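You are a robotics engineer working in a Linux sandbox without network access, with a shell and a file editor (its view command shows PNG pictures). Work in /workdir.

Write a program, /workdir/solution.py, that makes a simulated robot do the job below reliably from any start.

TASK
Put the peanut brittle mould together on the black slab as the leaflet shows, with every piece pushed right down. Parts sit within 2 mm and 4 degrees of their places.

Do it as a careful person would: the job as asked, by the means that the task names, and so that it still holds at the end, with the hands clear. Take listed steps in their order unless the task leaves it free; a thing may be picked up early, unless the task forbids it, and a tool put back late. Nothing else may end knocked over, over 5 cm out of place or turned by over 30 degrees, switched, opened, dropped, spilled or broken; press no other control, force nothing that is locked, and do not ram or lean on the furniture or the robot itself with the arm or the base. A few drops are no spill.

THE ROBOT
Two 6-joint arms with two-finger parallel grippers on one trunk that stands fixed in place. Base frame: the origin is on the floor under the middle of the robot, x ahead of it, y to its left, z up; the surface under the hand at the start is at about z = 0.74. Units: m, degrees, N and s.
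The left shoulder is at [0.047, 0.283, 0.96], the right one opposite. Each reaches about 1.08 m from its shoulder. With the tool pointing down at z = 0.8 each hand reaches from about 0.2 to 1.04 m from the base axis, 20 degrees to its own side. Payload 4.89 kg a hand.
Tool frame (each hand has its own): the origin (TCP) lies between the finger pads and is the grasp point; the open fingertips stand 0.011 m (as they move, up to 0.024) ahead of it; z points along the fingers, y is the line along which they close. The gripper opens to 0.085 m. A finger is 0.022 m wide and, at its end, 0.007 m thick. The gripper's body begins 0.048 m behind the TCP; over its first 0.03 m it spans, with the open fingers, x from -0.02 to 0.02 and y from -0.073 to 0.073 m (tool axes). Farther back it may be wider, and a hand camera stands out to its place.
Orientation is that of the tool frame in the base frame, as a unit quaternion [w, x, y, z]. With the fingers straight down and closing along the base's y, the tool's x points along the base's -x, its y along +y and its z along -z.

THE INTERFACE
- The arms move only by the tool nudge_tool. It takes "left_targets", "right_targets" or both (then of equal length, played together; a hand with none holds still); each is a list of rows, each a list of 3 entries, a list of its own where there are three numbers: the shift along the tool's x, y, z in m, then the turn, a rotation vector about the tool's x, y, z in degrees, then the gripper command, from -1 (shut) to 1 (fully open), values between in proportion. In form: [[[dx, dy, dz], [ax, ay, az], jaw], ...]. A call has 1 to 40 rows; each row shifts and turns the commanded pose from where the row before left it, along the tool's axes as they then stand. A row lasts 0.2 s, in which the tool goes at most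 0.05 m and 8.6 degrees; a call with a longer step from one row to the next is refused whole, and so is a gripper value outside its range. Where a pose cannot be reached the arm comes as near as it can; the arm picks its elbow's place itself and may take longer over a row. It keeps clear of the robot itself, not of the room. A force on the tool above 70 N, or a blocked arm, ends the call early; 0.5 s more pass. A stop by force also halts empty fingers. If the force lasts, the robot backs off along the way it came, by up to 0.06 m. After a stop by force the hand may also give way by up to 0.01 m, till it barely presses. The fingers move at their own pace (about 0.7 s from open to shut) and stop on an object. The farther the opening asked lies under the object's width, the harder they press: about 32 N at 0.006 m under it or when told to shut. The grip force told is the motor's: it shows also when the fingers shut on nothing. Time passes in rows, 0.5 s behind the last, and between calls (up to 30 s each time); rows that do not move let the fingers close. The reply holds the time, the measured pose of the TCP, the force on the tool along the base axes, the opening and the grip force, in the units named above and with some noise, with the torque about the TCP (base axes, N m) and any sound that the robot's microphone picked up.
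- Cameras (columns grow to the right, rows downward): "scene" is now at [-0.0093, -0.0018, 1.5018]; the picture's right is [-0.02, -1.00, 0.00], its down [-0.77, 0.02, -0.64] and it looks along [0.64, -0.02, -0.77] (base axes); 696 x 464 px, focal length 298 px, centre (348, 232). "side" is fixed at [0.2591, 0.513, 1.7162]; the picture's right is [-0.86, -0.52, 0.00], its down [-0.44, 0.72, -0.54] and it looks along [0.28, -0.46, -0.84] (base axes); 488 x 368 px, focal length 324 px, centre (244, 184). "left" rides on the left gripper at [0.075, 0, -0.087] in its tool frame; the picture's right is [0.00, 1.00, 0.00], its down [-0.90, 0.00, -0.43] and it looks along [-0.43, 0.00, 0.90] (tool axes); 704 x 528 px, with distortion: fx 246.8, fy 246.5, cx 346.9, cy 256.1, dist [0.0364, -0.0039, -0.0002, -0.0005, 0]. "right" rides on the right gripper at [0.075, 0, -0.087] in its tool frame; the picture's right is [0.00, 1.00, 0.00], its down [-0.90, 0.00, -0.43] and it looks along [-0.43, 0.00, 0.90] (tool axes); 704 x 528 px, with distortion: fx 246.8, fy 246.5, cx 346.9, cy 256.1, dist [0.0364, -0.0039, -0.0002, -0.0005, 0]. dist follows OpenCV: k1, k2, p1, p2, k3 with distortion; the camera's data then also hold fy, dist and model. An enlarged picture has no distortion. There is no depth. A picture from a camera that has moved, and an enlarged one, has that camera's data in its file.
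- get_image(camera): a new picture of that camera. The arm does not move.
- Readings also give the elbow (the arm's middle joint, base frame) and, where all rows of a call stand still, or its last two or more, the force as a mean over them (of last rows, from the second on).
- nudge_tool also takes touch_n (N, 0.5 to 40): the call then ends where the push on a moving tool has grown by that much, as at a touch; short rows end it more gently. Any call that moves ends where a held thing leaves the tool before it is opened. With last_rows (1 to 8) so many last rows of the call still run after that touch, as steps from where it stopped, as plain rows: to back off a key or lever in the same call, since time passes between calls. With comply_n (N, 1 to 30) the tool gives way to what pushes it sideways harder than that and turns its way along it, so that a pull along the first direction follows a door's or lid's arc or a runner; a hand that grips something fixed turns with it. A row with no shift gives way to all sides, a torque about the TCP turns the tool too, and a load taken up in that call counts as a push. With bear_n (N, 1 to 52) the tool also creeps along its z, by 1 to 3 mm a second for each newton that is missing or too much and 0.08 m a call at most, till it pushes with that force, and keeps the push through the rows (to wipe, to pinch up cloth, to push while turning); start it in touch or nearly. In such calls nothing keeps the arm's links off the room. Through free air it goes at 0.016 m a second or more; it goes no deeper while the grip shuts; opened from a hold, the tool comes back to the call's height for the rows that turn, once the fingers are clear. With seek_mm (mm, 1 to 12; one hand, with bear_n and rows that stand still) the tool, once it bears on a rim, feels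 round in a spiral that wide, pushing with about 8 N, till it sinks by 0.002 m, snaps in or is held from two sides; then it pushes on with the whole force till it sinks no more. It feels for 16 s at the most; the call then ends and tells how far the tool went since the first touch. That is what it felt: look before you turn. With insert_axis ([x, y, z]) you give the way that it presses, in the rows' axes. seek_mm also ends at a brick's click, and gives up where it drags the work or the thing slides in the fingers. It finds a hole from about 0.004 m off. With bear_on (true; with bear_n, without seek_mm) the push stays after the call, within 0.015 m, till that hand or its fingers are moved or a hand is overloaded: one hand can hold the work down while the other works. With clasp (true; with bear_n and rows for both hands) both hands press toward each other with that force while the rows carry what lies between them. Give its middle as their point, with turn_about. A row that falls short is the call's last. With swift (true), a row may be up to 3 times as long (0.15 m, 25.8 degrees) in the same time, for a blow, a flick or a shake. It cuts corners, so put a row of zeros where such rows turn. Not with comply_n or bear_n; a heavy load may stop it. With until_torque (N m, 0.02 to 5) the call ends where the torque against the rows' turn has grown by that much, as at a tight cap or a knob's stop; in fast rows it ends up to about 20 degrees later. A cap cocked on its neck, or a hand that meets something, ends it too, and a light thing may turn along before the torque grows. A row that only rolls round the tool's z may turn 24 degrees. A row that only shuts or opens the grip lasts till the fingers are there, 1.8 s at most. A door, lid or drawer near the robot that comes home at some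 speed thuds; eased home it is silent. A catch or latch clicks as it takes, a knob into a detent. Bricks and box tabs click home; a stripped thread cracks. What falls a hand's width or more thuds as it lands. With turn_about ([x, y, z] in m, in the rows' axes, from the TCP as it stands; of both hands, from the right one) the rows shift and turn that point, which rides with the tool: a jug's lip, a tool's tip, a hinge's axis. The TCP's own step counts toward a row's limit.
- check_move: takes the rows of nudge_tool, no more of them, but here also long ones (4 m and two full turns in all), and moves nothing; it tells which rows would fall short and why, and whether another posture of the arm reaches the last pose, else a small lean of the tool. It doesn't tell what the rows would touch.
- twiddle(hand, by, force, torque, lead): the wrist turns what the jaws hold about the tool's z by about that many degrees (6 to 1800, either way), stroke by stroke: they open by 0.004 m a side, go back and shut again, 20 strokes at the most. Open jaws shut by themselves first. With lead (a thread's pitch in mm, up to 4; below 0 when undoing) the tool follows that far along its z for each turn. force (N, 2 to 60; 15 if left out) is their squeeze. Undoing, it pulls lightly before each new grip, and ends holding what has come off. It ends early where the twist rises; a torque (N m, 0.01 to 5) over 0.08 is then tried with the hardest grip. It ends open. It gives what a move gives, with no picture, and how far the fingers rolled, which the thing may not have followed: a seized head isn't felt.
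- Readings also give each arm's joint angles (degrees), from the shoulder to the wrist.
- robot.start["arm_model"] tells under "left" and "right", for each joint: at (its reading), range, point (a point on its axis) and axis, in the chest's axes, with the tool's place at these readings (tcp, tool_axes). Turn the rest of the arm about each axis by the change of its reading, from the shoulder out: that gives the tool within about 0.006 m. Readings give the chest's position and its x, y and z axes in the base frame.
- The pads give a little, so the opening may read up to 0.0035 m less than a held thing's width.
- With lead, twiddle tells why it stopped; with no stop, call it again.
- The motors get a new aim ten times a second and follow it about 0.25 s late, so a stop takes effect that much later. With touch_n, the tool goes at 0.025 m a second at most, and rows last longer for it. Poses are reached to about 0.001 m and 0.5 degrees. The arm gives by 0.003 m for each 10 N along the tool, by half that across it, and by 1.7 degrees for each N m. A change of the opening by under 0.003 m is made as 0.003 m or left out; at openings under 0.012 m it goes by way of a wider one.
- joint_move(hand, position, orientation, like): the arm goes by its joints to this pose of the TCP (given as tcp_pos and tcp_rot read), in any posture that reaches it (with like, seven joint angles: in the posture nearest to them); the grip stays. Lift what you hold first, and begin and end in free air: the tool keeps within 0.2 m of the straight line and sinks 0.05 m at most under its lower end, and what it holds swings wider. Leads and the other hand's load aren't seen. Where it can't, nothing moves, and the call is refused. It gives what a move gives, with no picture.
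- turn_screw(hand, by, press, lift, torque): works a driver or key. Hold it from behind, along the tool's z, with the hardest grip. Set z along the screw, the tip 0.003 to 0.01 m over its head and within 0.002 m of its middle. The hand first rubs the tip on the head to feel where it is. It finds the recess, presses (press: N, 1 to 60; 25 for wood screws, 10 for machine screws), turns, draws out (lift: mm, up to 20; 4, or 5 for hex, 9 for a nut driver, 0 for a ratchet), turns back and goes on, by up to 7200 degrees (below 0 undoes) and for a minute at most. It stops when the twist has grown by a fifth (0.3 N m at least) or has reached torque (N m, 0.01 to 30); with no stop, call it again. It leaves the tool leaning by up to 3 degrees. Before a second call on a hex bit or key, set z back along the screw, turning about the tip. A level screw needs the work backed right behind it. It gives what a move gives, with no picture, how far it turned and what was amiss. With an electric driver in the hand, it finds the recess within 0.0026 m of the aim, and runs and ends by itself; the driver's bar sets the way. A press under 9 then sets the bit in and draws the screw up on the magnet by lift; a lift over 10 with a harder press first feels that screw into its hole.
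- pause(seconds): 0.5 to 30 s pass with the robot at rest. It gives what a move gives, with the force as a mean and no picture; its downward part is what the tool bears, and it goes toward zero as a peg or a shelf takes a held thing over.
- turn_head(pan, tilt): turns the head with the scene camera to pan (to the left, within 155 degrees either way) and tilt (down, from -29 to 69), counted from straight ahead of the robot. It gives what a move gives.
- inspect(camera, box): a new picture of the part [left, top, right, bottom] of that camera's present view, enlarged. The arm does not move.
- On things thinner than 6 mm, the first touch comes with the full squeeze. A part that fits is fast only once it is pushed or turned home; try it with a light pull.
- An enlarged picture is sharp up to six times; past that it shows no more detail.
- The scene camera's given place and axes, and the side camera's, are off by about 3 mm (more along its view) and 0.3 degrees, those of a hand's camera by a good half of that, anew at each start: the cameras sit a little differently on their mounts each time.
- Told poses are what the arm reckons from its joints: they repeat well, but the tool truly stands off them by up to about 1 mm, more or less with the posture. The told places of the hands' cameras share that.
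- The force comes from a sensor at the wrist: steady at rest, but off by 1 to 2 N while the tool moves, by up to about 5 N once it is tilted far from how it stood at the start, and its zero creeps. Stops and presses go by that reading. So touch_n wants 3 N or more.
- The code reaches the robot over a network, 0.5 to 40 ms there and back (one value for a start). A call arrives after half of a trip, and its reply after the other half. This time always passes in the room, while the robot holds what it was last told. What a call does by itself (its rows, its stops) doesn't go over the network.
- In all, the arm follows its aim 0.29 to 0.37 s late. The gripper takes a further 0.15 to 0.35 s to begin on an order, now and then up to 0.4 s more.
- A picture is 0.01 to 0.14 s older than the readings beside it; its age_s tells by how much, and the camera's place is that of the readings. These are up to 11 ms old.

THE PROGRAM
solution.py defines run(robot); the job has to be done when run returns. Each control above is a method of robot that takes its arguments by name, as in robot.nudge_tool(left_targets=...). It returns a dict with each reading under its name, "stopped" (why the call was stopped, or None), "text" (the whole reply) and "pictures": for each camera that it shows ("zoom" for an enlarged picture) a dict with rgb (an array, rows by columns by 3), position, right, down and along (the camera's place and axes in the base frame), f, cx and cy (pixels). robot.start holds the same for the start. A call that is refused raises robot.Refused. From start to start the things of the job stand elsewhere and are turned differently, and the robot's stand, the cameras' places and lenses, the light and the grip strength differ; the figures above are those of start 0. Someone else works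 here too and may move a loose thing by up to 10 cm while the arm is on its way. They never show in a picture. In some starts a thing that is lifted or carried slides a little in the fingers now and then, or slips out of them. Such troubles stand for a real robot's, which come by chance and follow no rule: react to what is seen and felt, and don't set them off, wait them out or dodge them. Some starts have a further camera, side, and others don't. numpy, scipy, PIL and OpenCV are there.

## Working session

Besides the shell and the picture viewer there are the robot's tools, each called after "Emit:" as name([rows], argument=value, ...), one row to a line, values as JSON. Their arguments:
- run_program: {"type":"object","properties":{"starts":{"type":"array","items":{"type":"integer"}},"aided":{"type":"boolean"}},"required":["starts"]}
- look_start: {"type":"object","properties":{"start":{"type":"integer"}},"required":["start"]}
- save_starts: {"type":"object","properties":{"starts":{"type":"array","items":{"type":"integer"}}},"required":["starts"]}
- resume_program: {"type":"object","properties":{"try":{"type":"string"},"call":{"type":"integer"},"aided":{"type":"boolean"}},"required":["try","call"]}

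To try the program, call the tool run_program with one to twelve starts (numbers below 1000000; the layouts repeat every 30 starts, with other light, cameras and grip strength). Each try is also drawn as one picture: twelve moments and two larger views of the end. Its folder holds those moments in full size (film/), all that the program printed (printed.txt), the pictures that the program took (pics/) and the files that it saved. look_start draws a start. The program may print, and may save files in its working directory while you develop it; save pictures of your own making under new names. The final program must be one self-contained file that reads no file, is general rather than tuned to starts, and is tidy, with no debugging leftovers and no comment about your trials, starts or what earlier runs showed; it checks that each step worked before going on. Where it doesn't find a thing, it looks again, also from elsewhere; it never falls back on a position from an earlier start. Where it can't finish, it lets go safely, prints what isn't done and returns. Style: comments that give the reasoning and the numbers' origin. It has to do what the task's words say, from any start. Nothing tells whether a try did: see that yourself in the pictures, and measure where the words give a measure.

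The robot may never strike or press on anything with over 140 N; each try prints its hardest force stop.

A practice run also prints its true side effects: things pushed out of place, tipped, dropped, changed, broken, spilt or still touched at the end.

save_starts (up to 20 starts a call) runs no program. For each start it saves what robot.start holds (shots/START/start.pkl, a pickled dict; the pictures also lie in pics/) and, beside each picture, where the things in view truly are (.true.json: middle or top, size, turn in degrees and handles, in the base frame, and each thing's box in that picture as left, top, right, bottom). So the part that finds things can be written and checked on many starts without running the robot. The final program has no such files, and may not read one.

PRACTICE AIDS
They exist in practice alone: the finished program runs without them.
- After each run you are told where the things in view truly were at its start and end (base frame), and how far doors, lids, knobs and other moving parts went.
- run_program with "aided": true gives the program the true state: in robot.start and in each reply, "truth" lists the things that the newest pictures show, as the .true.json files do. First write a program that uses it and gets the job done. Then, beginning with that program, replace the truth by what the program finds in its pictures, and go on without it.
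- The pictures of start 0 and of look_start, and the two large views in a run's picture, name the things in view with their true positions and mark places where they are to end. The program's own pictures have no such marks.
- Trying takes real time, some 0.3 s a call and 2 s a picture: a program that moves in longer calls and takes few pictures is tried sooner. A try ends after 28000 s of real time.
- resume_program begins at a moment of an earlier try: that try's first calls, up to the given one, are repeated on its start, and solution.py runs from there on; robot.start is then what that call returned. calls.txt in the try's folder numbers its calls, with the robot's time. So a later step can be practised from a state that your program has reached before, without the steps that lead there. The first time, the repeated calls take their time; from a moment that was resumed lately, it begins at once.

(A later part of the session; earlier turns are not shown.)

```bash
cd /workdir; cat dev/src/a_base.py dev/src/e_arm.py
```

```text
"""Put the peanut brittle mould together on the slab, in the leaflet's order.

Every piece is found by fitting its edge model to hand camera pictures, picked up, stood upright
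by a handover where it lies on its side, lined up over its seat while both hand cameras watch,
pushed down, and measured again.  Lengths are in metres, angles in degrees, poses 4x4 matrices.
"""
import copy
import itertools

import cv2
import numpy as np
from scipy.spatial.transform import Rotation

MM = 0.001
X, Y, Z = np.eye(3)


class Trouble(Exception):
    """A step did not work out; `where` is the place that needs a new look before the next try."""

    def __init__(self, what, where=None):
        super().__init__(what)
        self.where = where


# ------------------------------------------------------------------------------------- geometry

def unit(v):
    return v / np.linalg.norm(v, axis=-1, keepdims=True)


def turn(vector):
    """Rotation matrix of a rotation vector in degrees."""
    return cv2.Rodrigues(np.radians(np.asarray(vector, float)))[0]


def turn_of(R):
    """Rotation vector in degrees of a rotation matrix."""
    return Rotation.from_matrix(R).as_rotvec(degrees=True)


def pose(p=(0, 0, 0), R=np.eye(3)):
    T = np.eye(4)
    T[:3, :3], T[:3, 3] = R, p
    return T


def inverse(T):
    return pose(-T[:3, :3].T @ T[:3, 3], T[:3, :3].T)


def apply(T, points):
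    return np.asarray(points) @ T[:3, :3].T + T[:3, 3]


def shifted(T, by):
    """The pose T moved along the base axes."""
    return pose(by) @ T


def gap_between(A, B):
    """Distance and angle between two poses."""
    return np.linalg.norm(A[:3, 3] - B[:3, 3]), np.linalg.norm(turn_of(A[:3, :3].T @ B[:3, :3]))


def swing(a, b):
    """The smallest rotation that takes the unit vector a to b."""
    axis = np.cross(a, b)
    sine = np.linalg.norm(axis)
    return turn(axis / max(sine, 1e-12) * np.degrees(np.arctan2(sine, a @ b)))


def heading(v):
    return np.degrees(np.arctan2(v[1], v[0]))


def wrap(angle, period=360):
    return (angle + period / 2) % period - period / 2


DOWN = np.diag([-1.0, 1.0, -1.0])  # fingers down, the hand's camera on the robot's side


def pointing(yaw=0.0, along=-Z):
    """Tool orientation: DOWN turned about the vertical, then swung to point along a direction."""
    return swing(-Z, unit(np.asarray(along, float))) @ turn(Z * yaw) @ DOWN


def yaw_of(R):
    """The yaw that `pointing` needs to give R."""
    return heading(swing(-Z, R[:, 2]).T @ -R[:, 0])


# ----------------------------------------------------------------------------------------- arms

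class Chain:
    """An arm's kinematics, to know beforehand which poses and which ways round it can manage."""

    def __init__(self, model, chest):
        used = [i for i, axis in enumerate(model["axis"]) if np.any(axis)]
        self.used = used
        self.at = np.array(model["at"])[used]
        self.low, self.high = np.array(model["range"])[used].T
        self.points = apply(chest, np.array(model["point"])[used])
        self.axes = unit(np.array(model["axis"])[used]) @ chest[:3, :3].T
        self.tool = chest @ pose(model["tcp"], turn(turn_of(np.array(model["tool_axes"]).T)))

    def forward(self, q):
        """Tool pose, and a point on and the direction of each joint's axis."""
        T, points, axes = np.eye(4), [], []
        for point, axis, angle in zip(self.points, self.axes, q - self.at):
            points.append(apply(T, point))
            axes.append(T[:3, :3] @ axis)
            R = turn(axis * angle)
            T = T @ pose(point - R @ point, R)
        return T @ self.tool, np.array(points), np.array(axes)

    def solve(self, goal, q, y_limit):
        """Joint angles for a pose close to that of q; None beyond reach, a joint's stop or y_limit."""
        for _ in range(12):
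            T, points, axes = self.forward(q)
            error = np.r_[goal[:3, 3] - T[:3, 3], np.radians(turn_of(goal[:3, :3] @ T[:3, :3].T))]
            if np.abs(error).max() < 1e-3:
                inside = np.all((q > self.low + 3) & (q < self.high - 3))
                return q if inside and points[2:, 1].max() < y_limit else None
            J = np.vstack([np.cross(axes, T[:3, 3] - points).T, axes.T])
            q = q + np.degrees(np.linalg.solve(J.T @ J + 1e-5 * np.eye(6), J.T @ error)).clip(-20, 20)
        return None


def between(A, B, spin, step, step_angle):
    """Poses from A to B on a straight line that starts and ends gently; the yaw changes by spin."""
    a, b = A[:3, :3], B[:3, :3]
    lean_a, lean_b = (turn_of(swing(-Z, R[:, 2])) for R in (a, b))
    rows = max(gap_between(A, B)[0] / step, np.hypot(spin, np.linalg.norm(lean_b - lean_a)) / step_angle)
    weights = np.ones(int(rows) + 1)
    if rows > 2:
        weights = np.r_[0.3, 0.7, weights[1:], 0.7, 0.3]
    return [pose(A[:3, 3] + t * (B[:3, 3] - A[:3, 3]),
                 turn(lean_a + t * (lean_b - lean_a)) @ turn(Z * (yaw_of(a) + t * spin)) @ DOWN)
            for t in np.cumsum(weights) / weights.sum()]


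CAMERA_BOX = box((0.06, 0, -0.11), (0.035, 0.025, 0.025))
FULL_GAP = 0.085


class Hand:
    """One arm with its gripper and camera.  `readings` is shared between the two hands."""

    def __init__(self, robot, side, readings):
        self.robot, self.side, self.readings = robot, side, readings
        self.outward = 1 if side == "left" else -1
        chest = pose(readings["chest position"], np.array(readings["chest axes"]).T)
        self.chain = Chain(readings["arm_model"][side], chest)
        self.opening = FULL_GAP       # as commanded
        self.y_limit = np.inf         # for the joints' middles, where a wall stands beside the arm
        self.lens = readings["pictures"][side]
        self.told_mount = inverse(self.pose) @ camera_pose(self.lens)
        self.correction = np.eye(4)   # from the camera's told pose to its true one
        self.cast = 1.0               # the camera's colour cast
        self.held, self.grip = None, None  # the piece in the fingers and its pose in the tool frame

    @property
    def pose(self):
        w, x, y, z = self.readings[self.side + "_tcp_rot"]
        return pose(self.readings[self.side + "_tcp_pos"], Rotation.from_quat((x, y, z, w)).as_matrix())

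    @property
    def joints(self):
        return np.array(self.readings[self.side + "_joint angles"])[self.chain.used]

    @property
    def gap(self):
        return self.readings[self.side + "_finger_gap"]

    @property
    def load(self):
        """Force and torque in the tool frame, after a call that ended in still rows."""
        return np.array([self.readings[self.side + key] for key in ("_mean force", "_torque")]) @ self.pose[:3, :3]

    @property
    def mount(self):
        return self.told_mount @ self.correction

    def boxes(self):
        """Gripper, camera and held piece in the tool frame."""
        load = placed(self.grip, self.held.shape.boxes) if self.held else []
        return gripper_boxes(max(self.gap, self.opening)) + [CAMERA_BOX] + load

    def plan(self, goals, step=0.04, start=None):
        """Row poses through the goals and the joint angles at the end; None if the arm can't do it."""
        A, q = start or (self.pose, self.joints)
        poses = []
        for B in goals:
            short = wrap(yaw_of(B[:3, :3]) - yaw_of(A[:3, :3]))
            for spin in (short, short - np.copysign(360, short)):  # the wrist has stops at 175
                leg, end = between(A, B, spin, step, 8.0), q
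                for T in leg:
                    end = self.chain.solve(T, end, self.y_limit)
                    if end is None:
                        break
                else:
                    break
            else:
                return None
            poses += leg
            A, q = B, end
        return poses, q

    def note(self, reply):
        """Take in a reply; a piece that has left the fingers is trouble."""
        self.readings.update(reply)
        if self.held:
            self.held.T = self.pose @ self.grip
            # A held 3 mm divider reads 2.9 mm.
            if self.gap < 0.4 * width_between_pads(self.held.shape, self.grip) or "left the tool" in (reply["stopped"] or ""):
                piece, self.held = self.held, None
                raise Trouble(f"a {piece.shape.name} slipped out of the fingers", piece.centre)
        return reply["stopped"]

    def play(self, poses, rest=0, **options):
        """Run the rows that lead through the poses, then `rest` still rows.  Returns why it stopped."""
        jaw = float(np.clip(2 * self.opening / FULL_GAP - 1, -1, 1))
        steps = [inverse(A) @ B for A, B in zip([self.pose] + poses, poses)] + [np.eye(4)] * rest
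        rows = [[S[:3, 3].tolist(), turn_of(S[:3, :3]).tolist(), jaw] for S in steps]
        for first in range(0, len(rows), 40):
            stopped = self.note(self.robot.nudge_tool(**{self.side + "_targets": rows[first:first + 40]}, **options))
            if stopped:
                return stopped
        return None

    def move(self, goal, step=0.02, rest=0, **options):
        way = self.plan([goal], step)
        if way is None:
            raise Trouble(f"the {self.side} arm cannot reach {goal[:3, 3].round(3)}")
        return self.play(way[0], rest, **options)

    def shift(self, by, **options):
        return self.move(shifted(self.pose, by), **options)

    def feel(self, by, force, step=2 * MM):
        """Go on until something pushes back; the arm's lag adds some 5 N for each mm of a row."""
        rows = int(np.linalg.norm(by) / step) + 1
        way = [shifted(self.pose, by * (k + 1) / rows) for k in range(rows)]
        stopped = self.play(way, touch_n=force)
        if not stopped and gap_between(way[-1], self.pose)[0] > 2 * MM:
            # It still presses.  Rows count from the commanded pose, so bring that back to the hand.
            self.play([self.pose @ inverse(way[-1]) @ self.pose])
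        return stopped

    def set_opening(self, opening):
        self.opening = opening
        self.play([], rest=1)

    def aimed(self, eye, target):
        """The tool pose that puts the camera at `eye`, with the target well clear of the fingers."""
        R = pointing(0, target - eye) @ turn(Y * 9)
        return pose(eye - R @ self.mount[:3, 3], R)

    def picture(self, points=None):
        """An enlarged picture that takes in the points, or the camera's whole view."""
        size = np.array(self.lens["rgb"].shape[1::-1])
        corners = np.array([(0, 0), size])
        if points is not None:
            local = apply(inverse(self.pose @ self.mount), points)
            corners = local[:, :2] / local[:, 2:].clip(0.01) * self.lens["f"] + (self.lens["cx"], self.lens["cy"])
        low = corners.min(0).clip(0, size - 100)
        high = corners.max(0).clip(low + 100, size)
        return self.robot.inspect(camera=self.side, box=[int(v) for v in (*low, *high)])["pictures"]["zoom"]

    def look(self, points=None, hidden_by=()):
        hidden_by = [*hidden_by, *placed(self.pose, gripper_boxes(self.gap))]
        return View(self.picture(points), self.correction, hidden_by, self.cast)

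    def calibrate(self):
        """The camera sits some 2 mm off its told place; the open pads in its picture show how."""
        pads = Body(PADS, self.pose)
        view = View(self.picture(envelope(pads, 0.008).corners))
        self.correction, = fit([(pads, FIXED)], [view], reach=6 * MM, cameras=[(view, (2, 2, 3, 0.05, 0.05, 0.15))])
        log('camera', self.side, (self.correction[:3, 3] / MM).round(1), np.round(support(pads, [view]), 2))
        if min(support(pads, [view])) < 0.45:
            raise Trouble(f"the {self.side} camera does not show the fingers")
```

```bash
cd /workdir; cat dev/src/f_job.py dev/src/e_grasp.py
```

```text
# ------------------------------------------------------------------------------------ the table

HIGH = TABLE_Z + 0.33      # a TCP at this height passes over the leaflet, which is 0.265 tall
CARRY_Z = TABLE_Z + 0.065  # a carried piece's lowest point: 19 mm over the mould, and a short fall


class Seat:
    """A piece's place on the slab.

    `bearer` is the kind of piece whose notches take its two ends, and `rim` the height at which it
    meets its guides.  It stands on them if it is `beside` its place: in mm, along and across.
    """

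    def __init__(self, shape, x, y, yaw, bearer, rim, beside):
        self.shape, self.bearer, self.rim, self.beside = shape, bearer, rim, np.array([*beside, 0]) * MM
        self.T = pose((x, y, SLAB.half[2] + HEIGHT / 2), turn(Z * yaw))


# The leaflet's order.  A rail's grooves are on its +y side, so these yaws turn them inward.
SEATS = ([Seat(RAIL, 0, side * PIN_Y, yaw, None, PIN_HEIGHT, (7, 0)) for side, yaw in ((1, 180), (-1, 0))]
         + [Seat(WALL, x, 0, 90, RAIL, HEIGHT, (0, 6)) for x in (-WALL_X, WALL_X)]
         + [Seat(LONG, 0, y, 0, WALL, HEIGHT, (6, 7)) for y in (LONG_Y, -LONG_Y)]
         + [Seat(SHORT, x, 0, 90, RAIL, HEIGHT, (0, 6)) for x in SHORT_XS])


def twins(shape):
    """The turns after which a piece looks the same."""
    return np.eye(4), pose(R=turn((Y if shape is RAIL else Z) * 180))


def patch(centre, half):
    """The corners of a level rectangle, to frame a picture."""
    return centre + CORNERS[::2] * (*half, 0)


class Workplace:
    """What is known to be on the table, how to move among it and how to look at it."""

    def __init__(self, robot):
        self.robot, self.readings = robot, dict(robot.start)
        self.left, self.right = self.hands = [Hand(robot, side, self.readings) for side in ("left", "right")]
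        self.room, self.leaflet = [TABLE], []
        self.slab, self.boards, self.loose, self.seated = None, {}, [], {}
        self.surveys = 0

    def other(self, hand):
        return self.right if hand is self.left else self.left

    def hand_for(self, point):
        """The hand on that side of the slab, unless it is full."""
        hand = self.left if point[1] > self.slab.centre[1] else self.right
        return self.other(hand) if hand.held else hand

    def inmost_first(self):
        """The hands in the order in which they can go back to their own sides."""
        return sorted(self.hands, key=lambda hand: (hand.pose[1, 3] - self.slab.centre[1]) * hand.outward)

    def bodies(self, but=None):
        return [body for body in (self.slab, *self.boards.values(), *self.loose, *self.seated.values())
                if body is not but]

    def obstacles(self, but=None):
        return (self.room + self.leaflet + placed(self.slab.T, PINS)
                + [part for body in self.bodies(but) for part in body.boxes()])

    def missing(self, shape):
        at_hand = [*self.loose, *self.seated.values(), *(hand.held for hand in self.hands if hand.held)]
        return sum(seat.shape is shape for seat in SEATS) - sum(body.shape is shape for body in at_hand)

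    # ------------------------------------------------------------------------------------ moving

    def route(self, hand, goal):
        """The first of some ever higher and wider ways to the goal that touches nothing."""
        start, moving, other = hand.pose, hand.boxes(), self.other(hand)
        fixed = self.obstacles() + placed(other.pose, other.boxes())
        room = min(0.01, *(clearance(placed(T, moving), fixed) - MM for T in (start, goal)))
        ways = [[goal]]
        for z in (TABLE_Z + 0.12, TABLE_Z + 0.2, HIGH):
            up, over = (shifted(T, Z * max(z - T[2, 3], 0)) for T in (start, goal))
            ways += [[up, goal], [over, goal], [up, over, goal],
                     [up, shifted(up, -0.07 * X), shifted(over, -0.07 * X), over, goal]]
        for goals in ways:
            way = hand.plan(goals, 0.03 if hand.held else 0.045)
            if way and all(clearance(placed(T, moving), fixed, 0.011) > room for T in way[0]):
                return way[0]
        return None

    def travel(self, hand, *goals, rest=0):
        """Go to the first of these poses that can be reached; the arm needs two rows to come to rest."""
        for goal in goals:
            way = hand.plan([goal]) and self.route(hand, goal)
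            if way:
                stopped = hand.play(way, rest)
                if stopped or gap_between(hand.pose, goal)[0] > 0.01:
                    raise Trouble(f"the {hand.side} arm did not get there: {stopped}")
                return
        raise Trouble(f"no way for the {hand.side} arm to {goals[0][:3, 3].round(2)}")

    def park(self, hand):
        """Out of the other hand's way; a piece is kept low, in case it falls."""
        place = np.array([0.42, self.slab.centre[1] + (0.36 if hand is self.left else -0.5),
                          TABLE_Z + 0.12 if hand.held else HIGH])
        if np.linalg.norm(hand.pose[:3, 3] - place) > 0.05:
            self.travel(hand, *(pose(place - hand.outward * less * Y, DOWN) for less in (0, 0.04)))

    def reaches(self, hand, seat):
        """Whether the hand gets to a seat, with room to spare for lining up."""
        place = apply(self.slab.T, seat.T[:3, 3]) + (0.02, -0.045 * hand.outward, 0.08)
        return bool(hand.plan([pose(place, DOWN)], 0.08))

    # ----------------------------------------------------------------------------------- looking

    def view(self, hand, eye, target, half):
        """Look at a patch of the table from `eye`, or from nearer the arm's home if need be."""
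        hand.opening = FULL_GAP
        home = unit(np.array([0.5, 0.2 * hand.outward, HIGH + 0.1]) - eye)
        self.travel(hand, *(hand.aimed(eye + home * by, target) for by in np.arange(0, 0.25, 0.03)), rest=2)
        return hand.look(patch(target, half), self.leaflet)

    def spot_slab(self):
        """Roughly, with the head's camera; with the head turned if the first picture won't do."""
        picture = self.readings["pictures"].get("scene")
        grippers = [(T, half + 0.008) for hand in self.hands for T, half in placed(hand.pose, gripper_boxes(hand.gap))]
        for pan in (0, 20, -20, None):
            self.slab = picture and find_plate(View(picture, hidden_by=grippers), SLAB, blackness, (0.65, 0), (0.35, 0.5))
            if self.slab:
                return
            if pan is None:
                raise Trouble("the slab is nowhere to be seen")
            self.robot.turn_head(pan=pan, tilt=50)
            picture = self.robot.get_image(camera="scene")["pictures"]["scene"]

    def follow_slab(self, guesses, views, reach):
        """Measure the slab from the guess that suits the views best; what is on it has gone along."""
        def measured(guess):
            slab = Body(SLAB, guess)
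            mould = [Body(body.shape, guess @ inverse(self.slab.T) @ body.T) for body in self.seated.values()]
            fit([(slab, ON_TABLE)], views, [*self.boards.values(), *self.loose, *mould], reach)
            for body in mould:
                body.T = slab.T @ inverse(guess) @ body.T
            return sum(sum(support(body, views, mould)) for body in [slab, *mould]), slab, mould

        _, self.slab, mould = max(map(measured, guesses), key=lambda result: result[0])
        for body, moved in zip(self.seated.values(), mould):
            body.T = moved.T

    def find_slab(self, hand):
        """From a wide view above it, which also shows the camera's colour cast: the slab is grey."""
        self.park(self.other(hand))
        hand.opening = FULL_GAP
        self.travel(hand, pose((*self.slab.centre[:2] + (-0.03, 0.06 * hand.outward), HIGH), DOWN), rest=2)
        view = hand.look(hidden_by=self.leaflet)
        found = find_plate(view, SLAB, blackness, self.slab.centre[:2], (0.3, 0.3)) or self.slab
        # An end wall cuts 40 mm off the black patch, so its middle may be off by that much.
        self.follow_slab([self.slab.T] + [found.T @ pose(by * X) for by in (0, -0.02, 0.02, -0.04, 0.04)], [view], 15 * MM)
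        log('slab', show(self.slab), np.round(support(self.slab, [view], self.bodies()), 2))
        if min(support(self.slab, [view], self.bodies())) < 0.25:
            raise Trouble("the slab is not to be seen", self.slab.centre)
        if not self.seated:
            colours, valid, _ = view.overhead(TABLE_Z + 2 * SLAB.half[2], self.slab.centre[:2], (0.06, 0.06), 2 * MM)
            grey = np.median(colours[valid], axis=0) * hand.cast
            hand.cast = grey / grey.mean()
        return view

    def find_room(self, view):
        """The leaflet behind the slab and the wall left of the table; unseen, they count as close."""
        hand, (x, y, _) = self.left, self.slab.centre
        front = free_table(view, self.slab.centre + 0.125 * X, 0, 0.2, 0.1) or x + 0.15
        self.leaflet = [box((front + 0.1, y, TABLE_Z + 0.135), (0.105, 0.27, 0.135))]
        self.travel(hand, pose((x - 0.08, y + 0.28, HIGH), DOWN), rest=2)
        edge = free_table(hand.look(), self.slab.centre + (-0.1, 0.47, 0), 1, 0.4, 0.15) or y + 0.55
        self.room = [TABLE, box((0.6, edge + 0.11, 1), (2, 0.1, 1))]
        hand.y_limit = edge - 0.045  # the wrist's housings are that thick
        log('room', round(front - x, 3), round(edge - y, 3))

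    def survey(self, place, half=(0.19, 0.21)):
        """Bring up to date what lies loose in a patch of the table.  Returns the views."""
        centre, hand = np.array([*place[:2], TABLE_Z + 0.02]), self.hand_for(place)
        self.park(self.other(hand))
        # From a triangle, as any straight edge lies well across two of its sides; a new one each time.
        self.surveys += 1
        views = [self.view(hand, centre + 1.8 * half[1] * (turn(Z * angle) @ (0.26, 0, 1) - 0.1 * X), centre, half)
                 for angle in 47 * self.surveys + np.array([0, 120, 240])]
        keep('survey', views, self)

        def in_patch(body):
            return np.all(np.abs(body.centre - centre)[:2] < np.array(half) - 0.04)

        for shape in (RAIL_BOARD, DIVIDER_BOARD):
            board = self.boards.get(shape)
            if board is None or (in_patch(board) and min(support(board, views, self.bodies())) < 0.4):
                board = find_plate(views[0], shape, yellowness, centre[:2], (0.3, 0.3))
                if board:
                    fit([(board, ON_TABLE)], views, reach=12 * MM)
                    log('board', show(board), np.round(support(board, views), 2))
                    if min(support(board, views)) > 0.42:
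                        self.boards[shape] = board
        for piece in [piece for piece in self.loose if in_patch(piece)]:
            fit([(piece, SURVEYED)], views, self.bodies())
            piece.merit = merit(piece, views, self.bodies())
            if piece.merit < LIKELY:
                log('   gone', show(piece), round(piece.merit, 1))
                self.loose.remove(piece)
        for piece in find_pieces(views, [shape for shape in OFF_MIDDLE if self.missing(shape) > 0], self.bodies()):
            log('   found', show(piece), round(piece.merit, 1))
            self.loose.append(piece)
        for piece in sorted(self.loose, key=lambda piece: piece.merit):
            if self.missing(piece.shape) < 0:
                self.loose.remove(piece)
        return views

    def search(self, shape, near):
        """Survey one patch after the other for missing pieces; not for long while others are at hand."""
        places = [self.slab.centre + (dx, dy, 0) for dx, dy in
                  ((0.02, 0.36), (0, 0), (0.02, -0.36), (-0.18, 0.18), (-0.18, -0.18), (0, -0.6))]
        for count, place in enumerate([near, *sorted(places, key=lambda place: np.linalg.norm(place - near))]):
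            if not self.missing(shape) or (count > 1 and any(piece.shape is shape for piece in self.loose)):
                return
            self.survey(place)

    # ------------------------------------------------------------------------ checking the mould

    def misfit(self, piece, seat):
        """How far a piece's corners are off their places in the seat, sideways and upward."""
        ideal = CORNERS * piece.shape.half
        offs = [apply(inverse(self.slab.T @ seat.T) @ piece.T @ twin, ideal) - ideal for twin in twins(piece.shape)]
        off = min(offs, key=np.linalg.norm)
        return np.abs(off[:, :2]).max(), off[:, 2].max()

    def shows(self, body, views):
        """Whether the views have its edges, as far as nothing hides them."""
        return (edge_responses(body, views, self.bodies())[0] - 0.25).sum() >= 0

    def check_mould(self, views):
        """Measure the mould anew; returns the seats that look empty or whose pieces are off."""
        keep('mould', views, self)
        self.follow_slab([self.slab.T], views, 6 * MM)
        for seat, body in self.seated.items():
            body.T = self.slab.T @ seat.T
        fit([(self.slab, UNMOVED)] + [(body, SEATED) for body in self.seated.values()], views, self.bodies(),
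            3 * MM, [(view, ARM_ERROR) for view in views])
        log('mould', np.round(support(self.slab, views, self.bodies()), 2), *['%s(%.1f %.1f|%.2f)' % (b.shape.name[0], *np.array(self.misfit(b, s)) / MM, support(b, views, self.bodies())[0]) for s, b in self.seated.items()])
        return [seat for seat, body in self.seated.items()
                if not self.shows(body, views) or self.misfit(body, seat)[0] > 2.8 * MM]


# --------------------------------------------------------------------------------------- grasps
# A hold is the tool's pose in a piece's frame, a grip the piece's pose in the tool's frame.

DEEP = 19.5 * MM   # fingertips this far down the piece still stay 8 mm above the slab
APART = 45 * MM    # two grippers on one piece: their links are 39 mm wide
# How far from its middle a piece may be held on its way into the mould.  A short divider's
# fingers must pass between the long ones, which leave them 8 mm to either side.
OFF_MIDDLE = {RAIL: 62 * MM, WALL: 22 * MM, LONG: 47 * MM, SHORT: 5 * MM}


def width_between_pads(shape, grip):
    return 2 * shape.half[np.abs(grip[1, :3]).argmax()]


def hold_on(shape, face, along, camera_side, depth):
    """The hold that comes down on a face, with the fingertips `depth` beyond it."""
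    x, z = camera_side * X, -face
    y = np.cross(z, x)
    back = np.abs(face) @ shape.half - depth + fingertip(2 * np.abs(y) @ shape.half)
    return pose(along * X + back * face, np.column_stack([x, y, z]))


def face_held(grip):
    """The face of the piece that looks toward the hand."""
    axis = 1 + np.abs(grip[2, 1:3]).argmax()
    return -np.sign(grip[2, axis]) * np.eye(3)[axis]


def is_top(shape, face):
    return face[2] > 0.5 or (shape is RAIL and face[2] < -0.5)  # a rail is the same either way up


def ready_for_seat(shape, grip):
    return is_top(shape, face_held(grip)) and abs(inverse(grip)[0, 3]) < OFF_MIDDLE[shape]


def squared(grip):
    """The grip once the pads have shut: they centre the piece and turn its faces flat to theirs."""
    axis = np.abs(grip[1, :3]).argmax()
    pinch = grip[:3, 3] - grip[:3, 0] * grip[0, 3] / grip[0, 0]  # where its axis passes the pads
    R = swing(grip[:3, axis] * np.sign(grip[1, axis]), Y)
    return pose(pinch * (1, 0, 1), R) @ pose(-pinch) @ grip


def grasps(piece, hand):
    """(cost, hold, opening) for all the ways to take a piece from above, the cheapest first."""
    shape, R = piece.shape, piece.T[:3, :3]
    reach = int((shape.half[0] - 0.012) / MM)
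    places = [s * MM for s in (0, 10, 20, 27, 35, 46, 56, 72, 90, 110) if s <= reach]
    options = []
    for face, along, camera_side in itertools.product((Y, -Y, Z, -Z), {*places, *(-s for s in places)}, (1, -1)):
        if (R @ face)[2] < 0.6:
            continue
        yaw = abs(yaw_of(R @ hold_on(shape, face, 0, camera_side, 0)[:3, :3]))
        best = 27 * MM * camera_side * (shape is LONG)  # there the camera still sees its end
        cost = 3 * (1 - (R @ face)[2]) + (yaw / 180) ** 3 + abs(along - best) / 0.06
        if is_top(shape, face):
            cost += 8 * (abs(along) > OFF_MIDDLE[shape] - MM)  # two handovers to mend that
        elif abs(face[1]):
            cost += 4 + max(APART - abs(along), 0) / 0.02 + 8 * (APART - abs(along) > OFF_MIDDLE[shape] - MM)
            # With its top toward the other hand the wrist needn't go to its stop for the handover.
            cost += 0.9 * (shape is not RAIL and camera_side * face[1] * hand.outward < 0)
        else:
            cost += 8
        width = 2 * shape.half[2 if face[1] else 1]
        for depth in (DEEP, 15 * MM, 8 * MM, 5 * MM, 0.0):
            if (depth < 10 * MM and not face[1]) or (depth == 0 and shape.wooden):
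                continue  # only flat steel is too thin for more: 0 stands for "down to the ground"
            hold = hold_on(shape, face, along, camera_side, depth)
            pivot = pose(along * X)
            for lean, slack in itertools.product((0, -5, 5, -10, 10, -15, 15), (16 * MM, 10 * MM, 6 * MM)):
                if depth or not lean:
                    options.append((cost + (DEEP - depth) / 0.02 + (lean / 9) ** 2 + 0.006 / slack,
                                    pivot @ pose(R=turn(X * lean)) @ inverse(pivot) @ hold, width + slack))
    return sorted(options, key=lambda option: option[0])
```

```bash
cd /workdir; cat dev/src/b_shapes.py dev/src/d_find.py
```

```text
# --------------------------------------------------------------------------------------- shapes
# Sizes were measured in enlarged pictures of the parts.  In a piece's own frame x runs along it,
# y through its thickness and z up, as it stands in the mould.

TABLE_Z = 0.740
HEIGHT = 28 * MM                  # of every piece
PIN_X, PIN_Y, PIN_HEIGHT = 127 * MM, 73 * MM, 20 * MM
WALL_X, LONG_Y = 108.5 * MM, 21 * MM
SHORT_XS = 35 * MM * np.arange(-2, 3)
NARROW, WIDE = 4.2 * MM, 11.2 * MM  # slots: 0.6 mm of play to each side of a 3 or 10 mm piece


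def box(centre, half, R=np.eye(3)):
    return pose(centre, R), np.array(half, float)


TABLE = box((0.6, 0, TABLE_Z - 0.1), (2, 2, 0.1))


class Shape:
    """A solid as boxes (for hiding and for collisions) and as points on its edges (for fitting).

    Each edge point has the edge's direction and the normals of the two faces that meet there.
    """

    def __init__(self, name, half, wooden=False, rounding=0.0):
        self.name, self.half, self.wooden, self.rounding = name, np.array(half) * MM, wooden, rounding
        self.boxes = []
        self.edges = np.zeros((0, 4, 3))

    def add_edge(self, a, b, normal_a, normal_b):
        length = np.linalg.norm(b - a)
        # Short edges alone fix a piece lengthwise, so they get more points; corners are blurred.
        count = int(np.ceil(length / ((4 if length > 20 * MM else 1.5) * MM)))
        rim = min(0.3, (0.8 * MM + 1.5 * self.rounding) / length)
        rows = [[a + t * (b - a), unit(b - a), normal_a, normal_b] for t in np.linspace(rim, 1 - rim, count)]
        self.edges = np.concatenate([self.edges, rows])

    def add_circle(self, centre, radius, face, wall_sign):
        for angle in range(0, 360, 20):
            out = turn(Z * angle)[:, 0]
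            row = [centre + radius * out, np.cross(Z, out), face, wall_sign * out]
            self.edges = np.concatenate([self.edges, [row]])

    def extrude(self, across, depth=0.0, upper=(), lower=()):
        """Build the solid from its outline in x and `across`, with (x, width) notches in two sides."""
        v, w = np.eye(3)[across], np.eye(3)[3 - across]
        hx, hv, hw = self.half[0], self.half[across], self.half[3 - across]
        outline = []
        for side, notches in ((-1, lower), (1, upper)):  # anticlockwise
            outline.append((side * hx, side * hv))
            for x, width in sorted(notches, reverse=side > 0):
                first, last, floor = x + side * width / 2, x - side * width / 2, side * (hv - depth)
                outline += [(first, side * hv), (first, floor), (last, floor), (last, side * hv)]
            outline.append((-side * hx, side * hv))
        corners = np.array([x * X + y * v for x, y in outline])
        runs = unit(np.roll(corners, -1, axis=0) - corners)
        normals = np.outer(runs @ v, X) - np.outer(runs @ X, v)
        for i, a in enumerate(corners):
            b = corners[(i + 1) % len(corners)]
            for side in (-1, 1):
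                self.add_edge(a + side * hw * w, b + side * hw * w, normals[i], side * w)
            if runs[i - 1] @ normals[i] > 0:  # inner corners hardly show
                self.add_edge(a - hw * w, a + hw * w, normals[i - 1], normals[i])
        cuts = np.unique(corners[:, 0])
        for first, last in zip(cuts, cuts[1:]):
            mid = (first + last) / 2
            top, foot = (hv - depth * any(abs(mid - x) < width / 2 for x, width in notches)
                         for notches in (upper, lower))
            self.boxes.append(box(mid * X + (top - foot) / 2 * v,
                                  (last - first) / 2 * X + (top + foot) / 2 * v + hw * w))
        return self

    def add_racks(self, xs, y, thickness):
        """The four small blocks that hold a piece upright on a board, at each of the xs (all in mm)."""
        for x, a, b in itertools.product(xs, (-1, 1), (-1, 1)):
            self.boxes.append(box(np.array([x + a * (thickness / 2 + 3), b * y, 10.5]) * MM, np.array([2.5, 5, 5.5]) * MM))


def make_shapes():
    for_short = [(x, NARROW) for x in SHORT_XS]
    for_long = [(y, NARROW) for y in (-LONG_Y, LONG_Y)]
    for_walls = [(x, WIDE) for x in (-WALL_X, WALL_X)]
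    rail = Shape("rail", (138, 10, 14), wooden=True).extrude(1, 6 * MM, upper=for_short + for_walls)
    wall = Shape("end wall", (68.4, 5, 14), wooden=True).extrude(2, HEIGHT / 2, upper=for_long)
    long = Shape("long divider", (121, 1.5, 14)).extrude(2, HEIGHT / 2, upper=for_short, lower=for_walls)
    short = Shape("short divider", (68.4, 1.5, 14)).extrude(2, HEIGHT / 2, lower=for_long)
    slab = Shape("slab", (150, 100, 9), rounding=1.5 * MM).extrude(1)
    for a, b in itertools.product((-1, 1), repeat=2):
        rail.add_circle(a * PIN_X * X + b * HEIGHT / 2 * Z, 4.6 * MM, b * Z, -1)
    rail_board = Shape("rail board", (100, 150, 5), rounding=1.5 * MM).extrude(1)
    divider_board = Shape("divider board", (140, 85, 5), rounding=1.5 * MM).extrude(1)
    rail_board.add_racks((30, 74), 88, 3)
    divider_board.add_racks(range(-120, 37, 39), 52, 3)
    divider_board.add_racks((77, 119), 52, 10)
    return rail, wall, long, short, slab, rail_board, divider_board


RAIL, WALL, LONG, SHORT, SLAB, RAIL_BOARD, DIVIDER_BOARD = make_shapes()
PINS = [box((a * PIN_X, b * PIN_Y, SLAB.half[2] + PIN_HEIGHT / 2), (3.5 * MM, 3.5 * MM, PIN_HEIGHT / 2))
        for a, b in itertools.product((-1, 1), repeat=2)]
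CORNERS = np.array(list(itertools.product((-1, 1), repeat=3)))


class Body:
    """A shape at a pose in the base frame."""

    def __init__(self, shape, T):
        self.shape, self.T, self.merit = shape, T, 0

    @property
    def centre(self):
        return self.T[:3, 3]

    @property
    def corners(self):
        return apply(self.T, CORNERS * self.shape.half)

    def boxes(self):
        return placed(self.T, self.shape.boxes)


def envelope(body, margin):
    """A plain block round a body, to keep a fit away from that body's edges."""
    shape = Shape("envelope", (body.shape.half + margin) / MM)
    shape.boxes = [box((0, 0, 0), shape.half)]
    return Body(shape, body.T)


def fingertip(gap):
    """How far the fingertips stand ahead of the TCP: they swing on links 57.5 mm long."""
    return np.sqrt(0.0575 ** 2 - (gap / 2 - 0.0057) ** 2) - 0.033


def gripper_boxes(gap):
    """The gripper in its tool frame: the two pads first, then the links and the body."""
    tip, y = fingertip(gap), gap / 2

    def link(side, a, b, half_width, half_thickness):
        a, b = np.array([0, side * a[0], a[1]]), np.array([0, side * b[0], b[1]])
        run = unit(b - a)
        return box((a + b) / 2, (half_width, half_thickness, np.linalg.norm(b - a) / 2 + half_thickness / 2),
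                   np.column_stack([X, np.cross(run, X), run]))

    knuckle = (y + 0.0255, tip - 0.051)
    elbow = (0.0555 + 0.08 * gap, -0.0635 - 0.28 * gap)
    boxes = [box((0, side * (y + 0.0035), tip - 0.019), (0.011, 0.0035, 0.019)) for side in (-1, 1)]
    for side in (-1, 1):
        boxes += [link(side, (y + 0.007, tip - 0.022), (y + 0.009, tip - 0.045), 0.009, 0.006),
                  link(side, (y + 0.009, tip - 0.042), knuckle, 0.0135, 0.007),
                  link(side, knuckle, elbow, 0.0135, 0.007),
                  link(side, (y + 0.0075, tip - 0.0445), (0.0132, -0.0775), 0.0195, 0.006),
                  link(side, elbow, (0.03, -0.0835), 0.0135, 0.007)]
    return boxes + [box((0, 0, -0.08), (0.03, 0.04, 0.017)), box((0, 0, -0.16), (0.038, 0.04, 0.07))]


def make_pads():
    """The sharp edges of the fully open pads that the hand's camera sees, in the tool frame."""
    pads = Shape("pads", (11, 50, 26))
    for side in (-1, 1):
        for ends in (((-11, 42.8, -24), (-11, 42.8, 5)), ((11, 43.9, -24), (11, 43.9, 4)),
                     ((11, 49.35, -24), (11, 49.35, -3)), ((-5, 42.8, 11.3), (5, 42.8, 11.3)),
                     ((-10, 42.8, -26), (10, 42.8, -26))):
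            pads.add_edge(*(np.array(ends) * (MM, side * MM, MM)), -side * Y, -side * Y)
    return pads


PADS = make_pads()


def placed(T, boxes):
    return [(T @ frame, half) for frame, half in boxes]


def clearance(these, those, enough=0.03):
    """The least gap between two sets of boxes, by separating axes; `enough` where it is wider."""
    (A, a), (B, b) = ([np.array(column) for column in zip(*boxes)] for boxes in (these, those))
    between = B[None, :, :3, 3] - A[:, None, :3, 3]
    outside = (np.abs(np.einsum("ijk,jkl->ijl", between, B[:, :3, :3])) - b).max(-1)
    i, j = np.nonzero(outside - np.linalg.norm(a, axis=1)[:, None] < enough)
    if not len(i):
        return enough
    U, V = A[i, :3, :3].transpose(0, 2, 1), B[j, :3, :3].transpose(0, 2, 1)
    axes = np.concatenate([U, V, unit(np.cross(U[:, :, None], V[:, None]).reshape(-1, 9, 3) + 1e-9)], axis=1)
    span = sum((np.abs(axes @ W.transpose(0, 2, 1)) * half[:, None]).sum(-1) for W, half in ((U, a[i]), (V, b[j])))
    return min(enough, (np.abs((axes * between[i, j, None]).sum(-1)) - span).max(1).min())


# ------------------------------------------------------------------------------- finding pieces
# Pieces stand in racks, lean on boards, lie on their sides or have been dropped, so nothing is
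# assumed about their poses: every straight edge in space is tried as a long edge of every piece.

def straight_edges(view):
    """End pixels of the picture's straight edges, by Hough voting; slots and grooves are bridged."""
    at, normal = view.edge_at, view.edge_normal
    bins = (np.rint(2 * heading(normal.T))[:, None] + np.arange(-14, 15)).astype(int) % 360
    angle = np.radians(bins / 2)
    distance = np.cos(angle) * at[:, :1] + np.sin(angle) * at[:, 1:]
    cells = bins * 1200 + np.rint(distance / 1.5).astype(int) + 600
    votes, unused, found = np.zeros(360 * 1200), np.ones(len(at), bool), []
    np.add.at(votes, cells, view.edge_strength[:, None])

    def line_through(points):
        run, middle = cv2.fitLine(points.astype(np.float32), cv2.DIST_L2, 0, 0.01, 0.01).reshape(2, 2)
        return middle, run, run[::-1] * (1, -1)

    while votes.max() > 10:
        voters = on = unused & (cells == votes.argmax()).any(1)
        for _ in range(2):
            middle, run, across = line_through(at[on])
            on = voters | unused & (np.abs((at - middle) @ across) < 1) & (np.abs(normal @ across) > 0.94)
        points = at[on][np.argsort(at[on] @ run)]
        for part in np.split(points, 1 + np.flatnonzero(np.diff(points @ run) > 18)):
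            if len(part) > 25:
                middle, run, _ = line_through(part)
                found.append(middle + np.outer((part[[0, -1]] - middle) @ run, run))
        np.subtract.at(votes, cells[on], view.edge_strength[on, None])
        unused &= ~on
    return np.reshape(found, (-1, 2, 2))


def line_responses(view, starts, ends, slack=0.9):
    """The mean edge response along each of many stretches in space."""
    points = starts[:, None] + np.linspace(0.03, 0.97, 24)[:, None] * (ends - starts)[:, None]
    uv, normal, _ = view.locate(points, unit(ends - starts)[:, None])
    return (view.response(uv, normal, slack) * (view.at(view.free, uv) > 0)).mean(1)


def lines_in_space(views):
    """Stretches just above the table that all views show as an edge, the best first."""
    rays = [view.rays(straight_edges(view)) for view in views]
    found = [np.zeros((0, 2, 3))]
    for a, b in itertools.combinations(range(len(views)), 2):
        i, j = np.indices((len(rays[a]), len(rays[b]))).reshape(2, -1)
        sights, eyes = (rays[a][i], rays[b][j]), (views[a].eye, views[b].eye)
        planes = [unit(np.cross(sight[:, 0], sight[:, 1])) for sight in sights]
        run = np.cross(*planes) + 1e-12
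        ends = np.concatenate([
            eyes[k] + sights[k] * (planes[1 - k] @ (eyes[1 - k] - eyes[k]))[:, None, None]
            / (sights[k] @ planes[1 - k][..., None] + 1e-12) for k in (0, 1)], axis=1)
        order = np.argsort((ends * run[:, None]).sum(-1), axis=1)
        shared = np.take_along_axis(ends, order[:, 1:3, None], axis=1)  # what both views show of it
        found.append(shared[(np.linalg.norm(run, axis=1) > 0.15) & (np.abs(unit(run)[:, 2]) < 0.6)
                            & (order[:, 0] // 2 != order[:, 1] // 2)
                            & (np.abs(shared[..., 2] - (TABLE_Z + 0.042)).max(1) < 0.045)])
    found = np.concatenate(found)
    length = np.linalg.norm(found[:, 1] - found[:, 0], axis=1)
    responses = np.array([line_responses(view, found[:, 0], found[:, 1]) for view in views])
    worth = np.minimum(length, 0.12) * (responses.mean(0) + responses.min(0)) * (length > 0.04)
    return found[[k for k in np.argsort(-worth) if worth[k] > 0.03]]


def pieces_along(line, shapes, views):
    """Poses of the shapes that have the line as a long edge and their other long edges on edges too."""
    run, middle = unit(line[1] - line[0]), line.mean(0)
    level = unit(np.cross(Z, run))
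    rolls = np.arange(0, 180, 7.5)
    frames = np.array([turn(run * roll) @ np.column_stack([run, level, np.cross(run, level)]) for roll in rolls])
    signs = CORNERS[:4] * (0, 1, 1)
    offsets, profiles = np.arange(-36, 36.1, 0.5) * MM, []
    for view in views:  # to one view all lines along `run` differ only in how far aside they seem
        aside = unit(np.cross(run, middle - view.eye))
        profiles.append((aside, line_responses(view, *(end + np.outer(offsets, aside) for end in line))))
    for shape in shapes:
        corners = (signs * shape.half) @ frames.transpose(0, 2, 1)  # by roll and corner
        edges = middle + corners[:, None] - corners[:, :, None]     # by roll, the line's corner and corner
        score = np.where(np.abs(wrap(rolls, 90)) < 1, 0.4, 0)[:, None]
        for view, (aside, profile) in zip(views, profiles):
            sight, ahead = edges - view.eye, np.cross(aside, run)
            shown = ((sight @ frames[:, None]) * signs < 0).any(-1)
            seems = (sight @ aside) / (sight @ ahead) * ((middle - view.eye) @ ahead)
            score = score + (shown * (np.interp(seems, offsets, profile) - 0.25)).sum(-1)
        score[edges[..., 2].min(-1) - abs(line[1, 2] - line[0, 2]) / 2 < TABLE_Z - 3 * MM] = -np.inf
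        for _ in range(2):
            roll, corner = np.unravel_index(score.argmax(), score.shape)
            if score[roll, corner] < 0.8:
                break
            score[np.abs(wrap(rolls - rolls[roll], 180)) < 20, corner] = -np.inf
            for flip in (0, 180):
                yield Body(shape, pose(middle - corners[roll, corner], frames[roll] @ turn(X * flip)))


def slide(body, views, reach):
    """Shift the body lengthwise, by up to `reach`, to where its edges are met best; tells how well."""
    steps = np.arange(0, reach, 2.2 / views[0].locate(body.centre, X)[2])  # about two pixels each
    shifts = np.r_[steps, -steps[1:]][:, None] * body.T[:3, 0]
    score, count = -0.03 * np.linalg.norm(shifts, axis=1) / MM * (reach < 0.01), 0
    for view in views:
        point, direction = visible_edges(body, view, anywhere=True)
        some = (np.arange(len(point)) % 2 == 0) | (np.abs(direction[:, 0]) < 0.9)
        point, direction = apply(body.T, point[some]), direction[some] @ body.T[:3, :3].T
        count += len(point)
        normal, uv = view.locate(point, direction)[1], view.project(point + shifts[:, None])[0]
        score += ((view.response(uv, normal, 1.3) - 0.25) * (view.at(view.free, uv) > 0)).sum(1)
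    body.T = shifted(body.T, shifts[score.argmax()])
    return score.max() / count


def slide_to_end(piece, view):
    """Shift a held piece lengthwise till its end under the camera is where the picture darkens most."""
    out = np.sign(apply(inverse(piece.T), view.eye)[0]) * piece.T[:3, 0]
    shifts = np.arange(-7, 7.1, 0.25)[:, None] * MM * out
    # A wooden end face is as bright as the top, so there the edge that seems farthest out counts.
    edges = piece.centre + piece.shape.half[0] * out + np.outer((1, -1)[:1 + piece.shape.wooden], piece.T[:3, 2] * HEIGHT / 2)
    edge = max(edges, key=lambda edge: unit(edge - view.eye) @ out)
    # In red, wood stands out from the slab; in blue, steel from both.
    light = view.at(view.rgb, view.project(edge + shifts)[0])[:, 0 if piece.shape.wooden else 2]
    fall = light[:-4] - light[4:]
    if fall.max() > 0.15 * light[0]:
        piece.T = shifted(piece.T, shifts[2 + fall.argmax()])


def level(body, views, others):
    """The roll of a thin piece shows poorly; within a few degrees of a face, it rests on that face."""
    off = wrap(heading(body.T[2, 2:0:-1]), 90)
    if abs(off) < 8:
        body.T = body.T @ pose(R=turn(-off * X))
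        fit([(body, SURVEYED)], views, others, 2 * MM)


def material(body, views, others=()):
    """How much of the body has its material's colour.  Steel mirrors, so only its top counts."""
    shares = []
    grid = np.column_stack([np.linspace(-0.92, 0.92, 20), np.tile((0.5, -0.5), 10), np.tile((0.5, -0.5), 10)])
    for view in views:
        for axis, side in itertools.product((1, 2), (-1, 1)):
            normal = side * body.T[:3, axis]
            if normal @ unit(view.eye - body.centre) > 0.3 and (body.shape.wooden or normal[2] > 0.7):
                points = apply(body.T, np.where(np.arange(3) == axis, side, grid) * body.shape.half)
                uv = view.project(points[~hidden(points, view.eye, others)])[0]
                red, yellow = view.at(view.tint, uv[view.at(view.free, uv) > 0]).T
                # The pieces' wood has about (0.35, 0.32), the boards (0.19, 0.33), steel (0, 0).
                shares += list(np.clip((red - 0.8 * yellow + 0.02) / 0.05, 0, 1) * np.clip(red / 0.07 - 1, 0, 1)
                               if body.shape.wooden else np.clip((0.26 - np.hypot(red, yellow)) / 0.1, 0, 1))
    return sum(shares) / (len(shares) + 1)


def merit(body, views, others):
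    """Edge points met count for a pose and those missed against it; so does how it would rest."""
    response, across = edge_responses(body, views, others)
    gap = clearance(body.boxes(), [TABLE] + [part for other in others if other is not body for part in other.boxes()])
    if gap < -3 * MM or (response[~across] - 0.3).sum() <= 0 or (response[across] - 0.08).sum() <= 0:
        return 0.0
    roll = abs(heading(body.T[2, 2:0:-1]))
    rests = (1 if gap < 3 * MM else 0.7) * np.interp(abs(wrap(roll, 90)), (3, 12, 20), (1, 0.88, 0.65))
    if roll > 135 and not body.shape.wooden:  # thin steel stands only in a rack or seat, right side up
        rests *= 0.7
    score = (response - 0.2).sum() / len(views) / np.sqrt(body.shape.half[0] / MM)
    return rests * material(body, views, others) ** 2 * score


def on_body(line, body, within=2.5 * MM):
    points = apply(inverse(body.T), line[0] + np.array([[0.2], [0.8]]) * (line[1] - line[0]))
    return np.all(np.abs(points) < body.shape.half + within)


def alike(a, b):
    """Whether two guesses would come to the same when slid and fitted."""
    relative = inverse(a.T) @ b.T
    notched = 1 if a.shape is RAIL else 2
    return (a.shape is b.shape and abs(relative[0, 0]) > 0.9997 and relative[notched, notched] > 0.99
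            and np.all(np.abs(relative[:3, 3]) < (0.02, 1.5 * MM, 1.5 * MM)))


def unexplained(view, known):
    """The view without the known bodies' edges: two dividers side by side outline a third, lying flat."""
    taken = np.zeros_like(view.free)
    for body in known:
        point, direction = visible_edges(body, view, known)
        strokes = view.project(apply(body.T, point[:, None] + direction[:, None] * [[-2 * MM], [2 * MM]]))[0]
        cv2.polylines(taken, strokes.round().astype(np.int32), False, 1, 2)
    rest = copy.copy(view)
    rest.edge_strength = view.edge_strength * (view.at(taken, view.edge_at) == 0)
    return rest


SURE, LIKELY = 6.5, 3.3  # merits: pieces in plain view reach 5 and more, shadows and grain up to 3


def find_pieces(views, shapes, known):
    """All pieces of these shapes that the views show among the known bodies, each with its merit."""
    candidates, tried, sure = [], [], list(known)
    views = [unexplained(view, known) for view in views]
    for line in lines_in_space(views)[:200]:
        if any(on_body(line, body) for body in sure):
            continue
        length, first = np.linalg.norm(line[1] - line[0]), len(candidates)
        for body in pieces_along(line, [shape for shape in shapes if length < 2 * shape.half[0] + 0.03], views):
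            if any(alike(body, other) for other in tried) or material(body, views) < 0.45:
                continue
            tried.append(Body(body.shape, body.T))
            if slide(body, views, abs(body.shape.half[0] - length / 2) + 0.012) > 0.08:
                fit([(body, GUESSED)], views, known)
                level(body, views, known)
                body.merit = merit(body, views, known)
                candidates.append(body)
        sure += [body for body in candidates[first:] if body.merit > SURE]
    found = []
    for body in sorted(candidates, key=lambda body: -body.merit):
        if body.merit > LIKELY and all(clearance(body.boxes(), other.boxes()) > -1.5 * MM for other in found):
            found.append(body)
    return found
```

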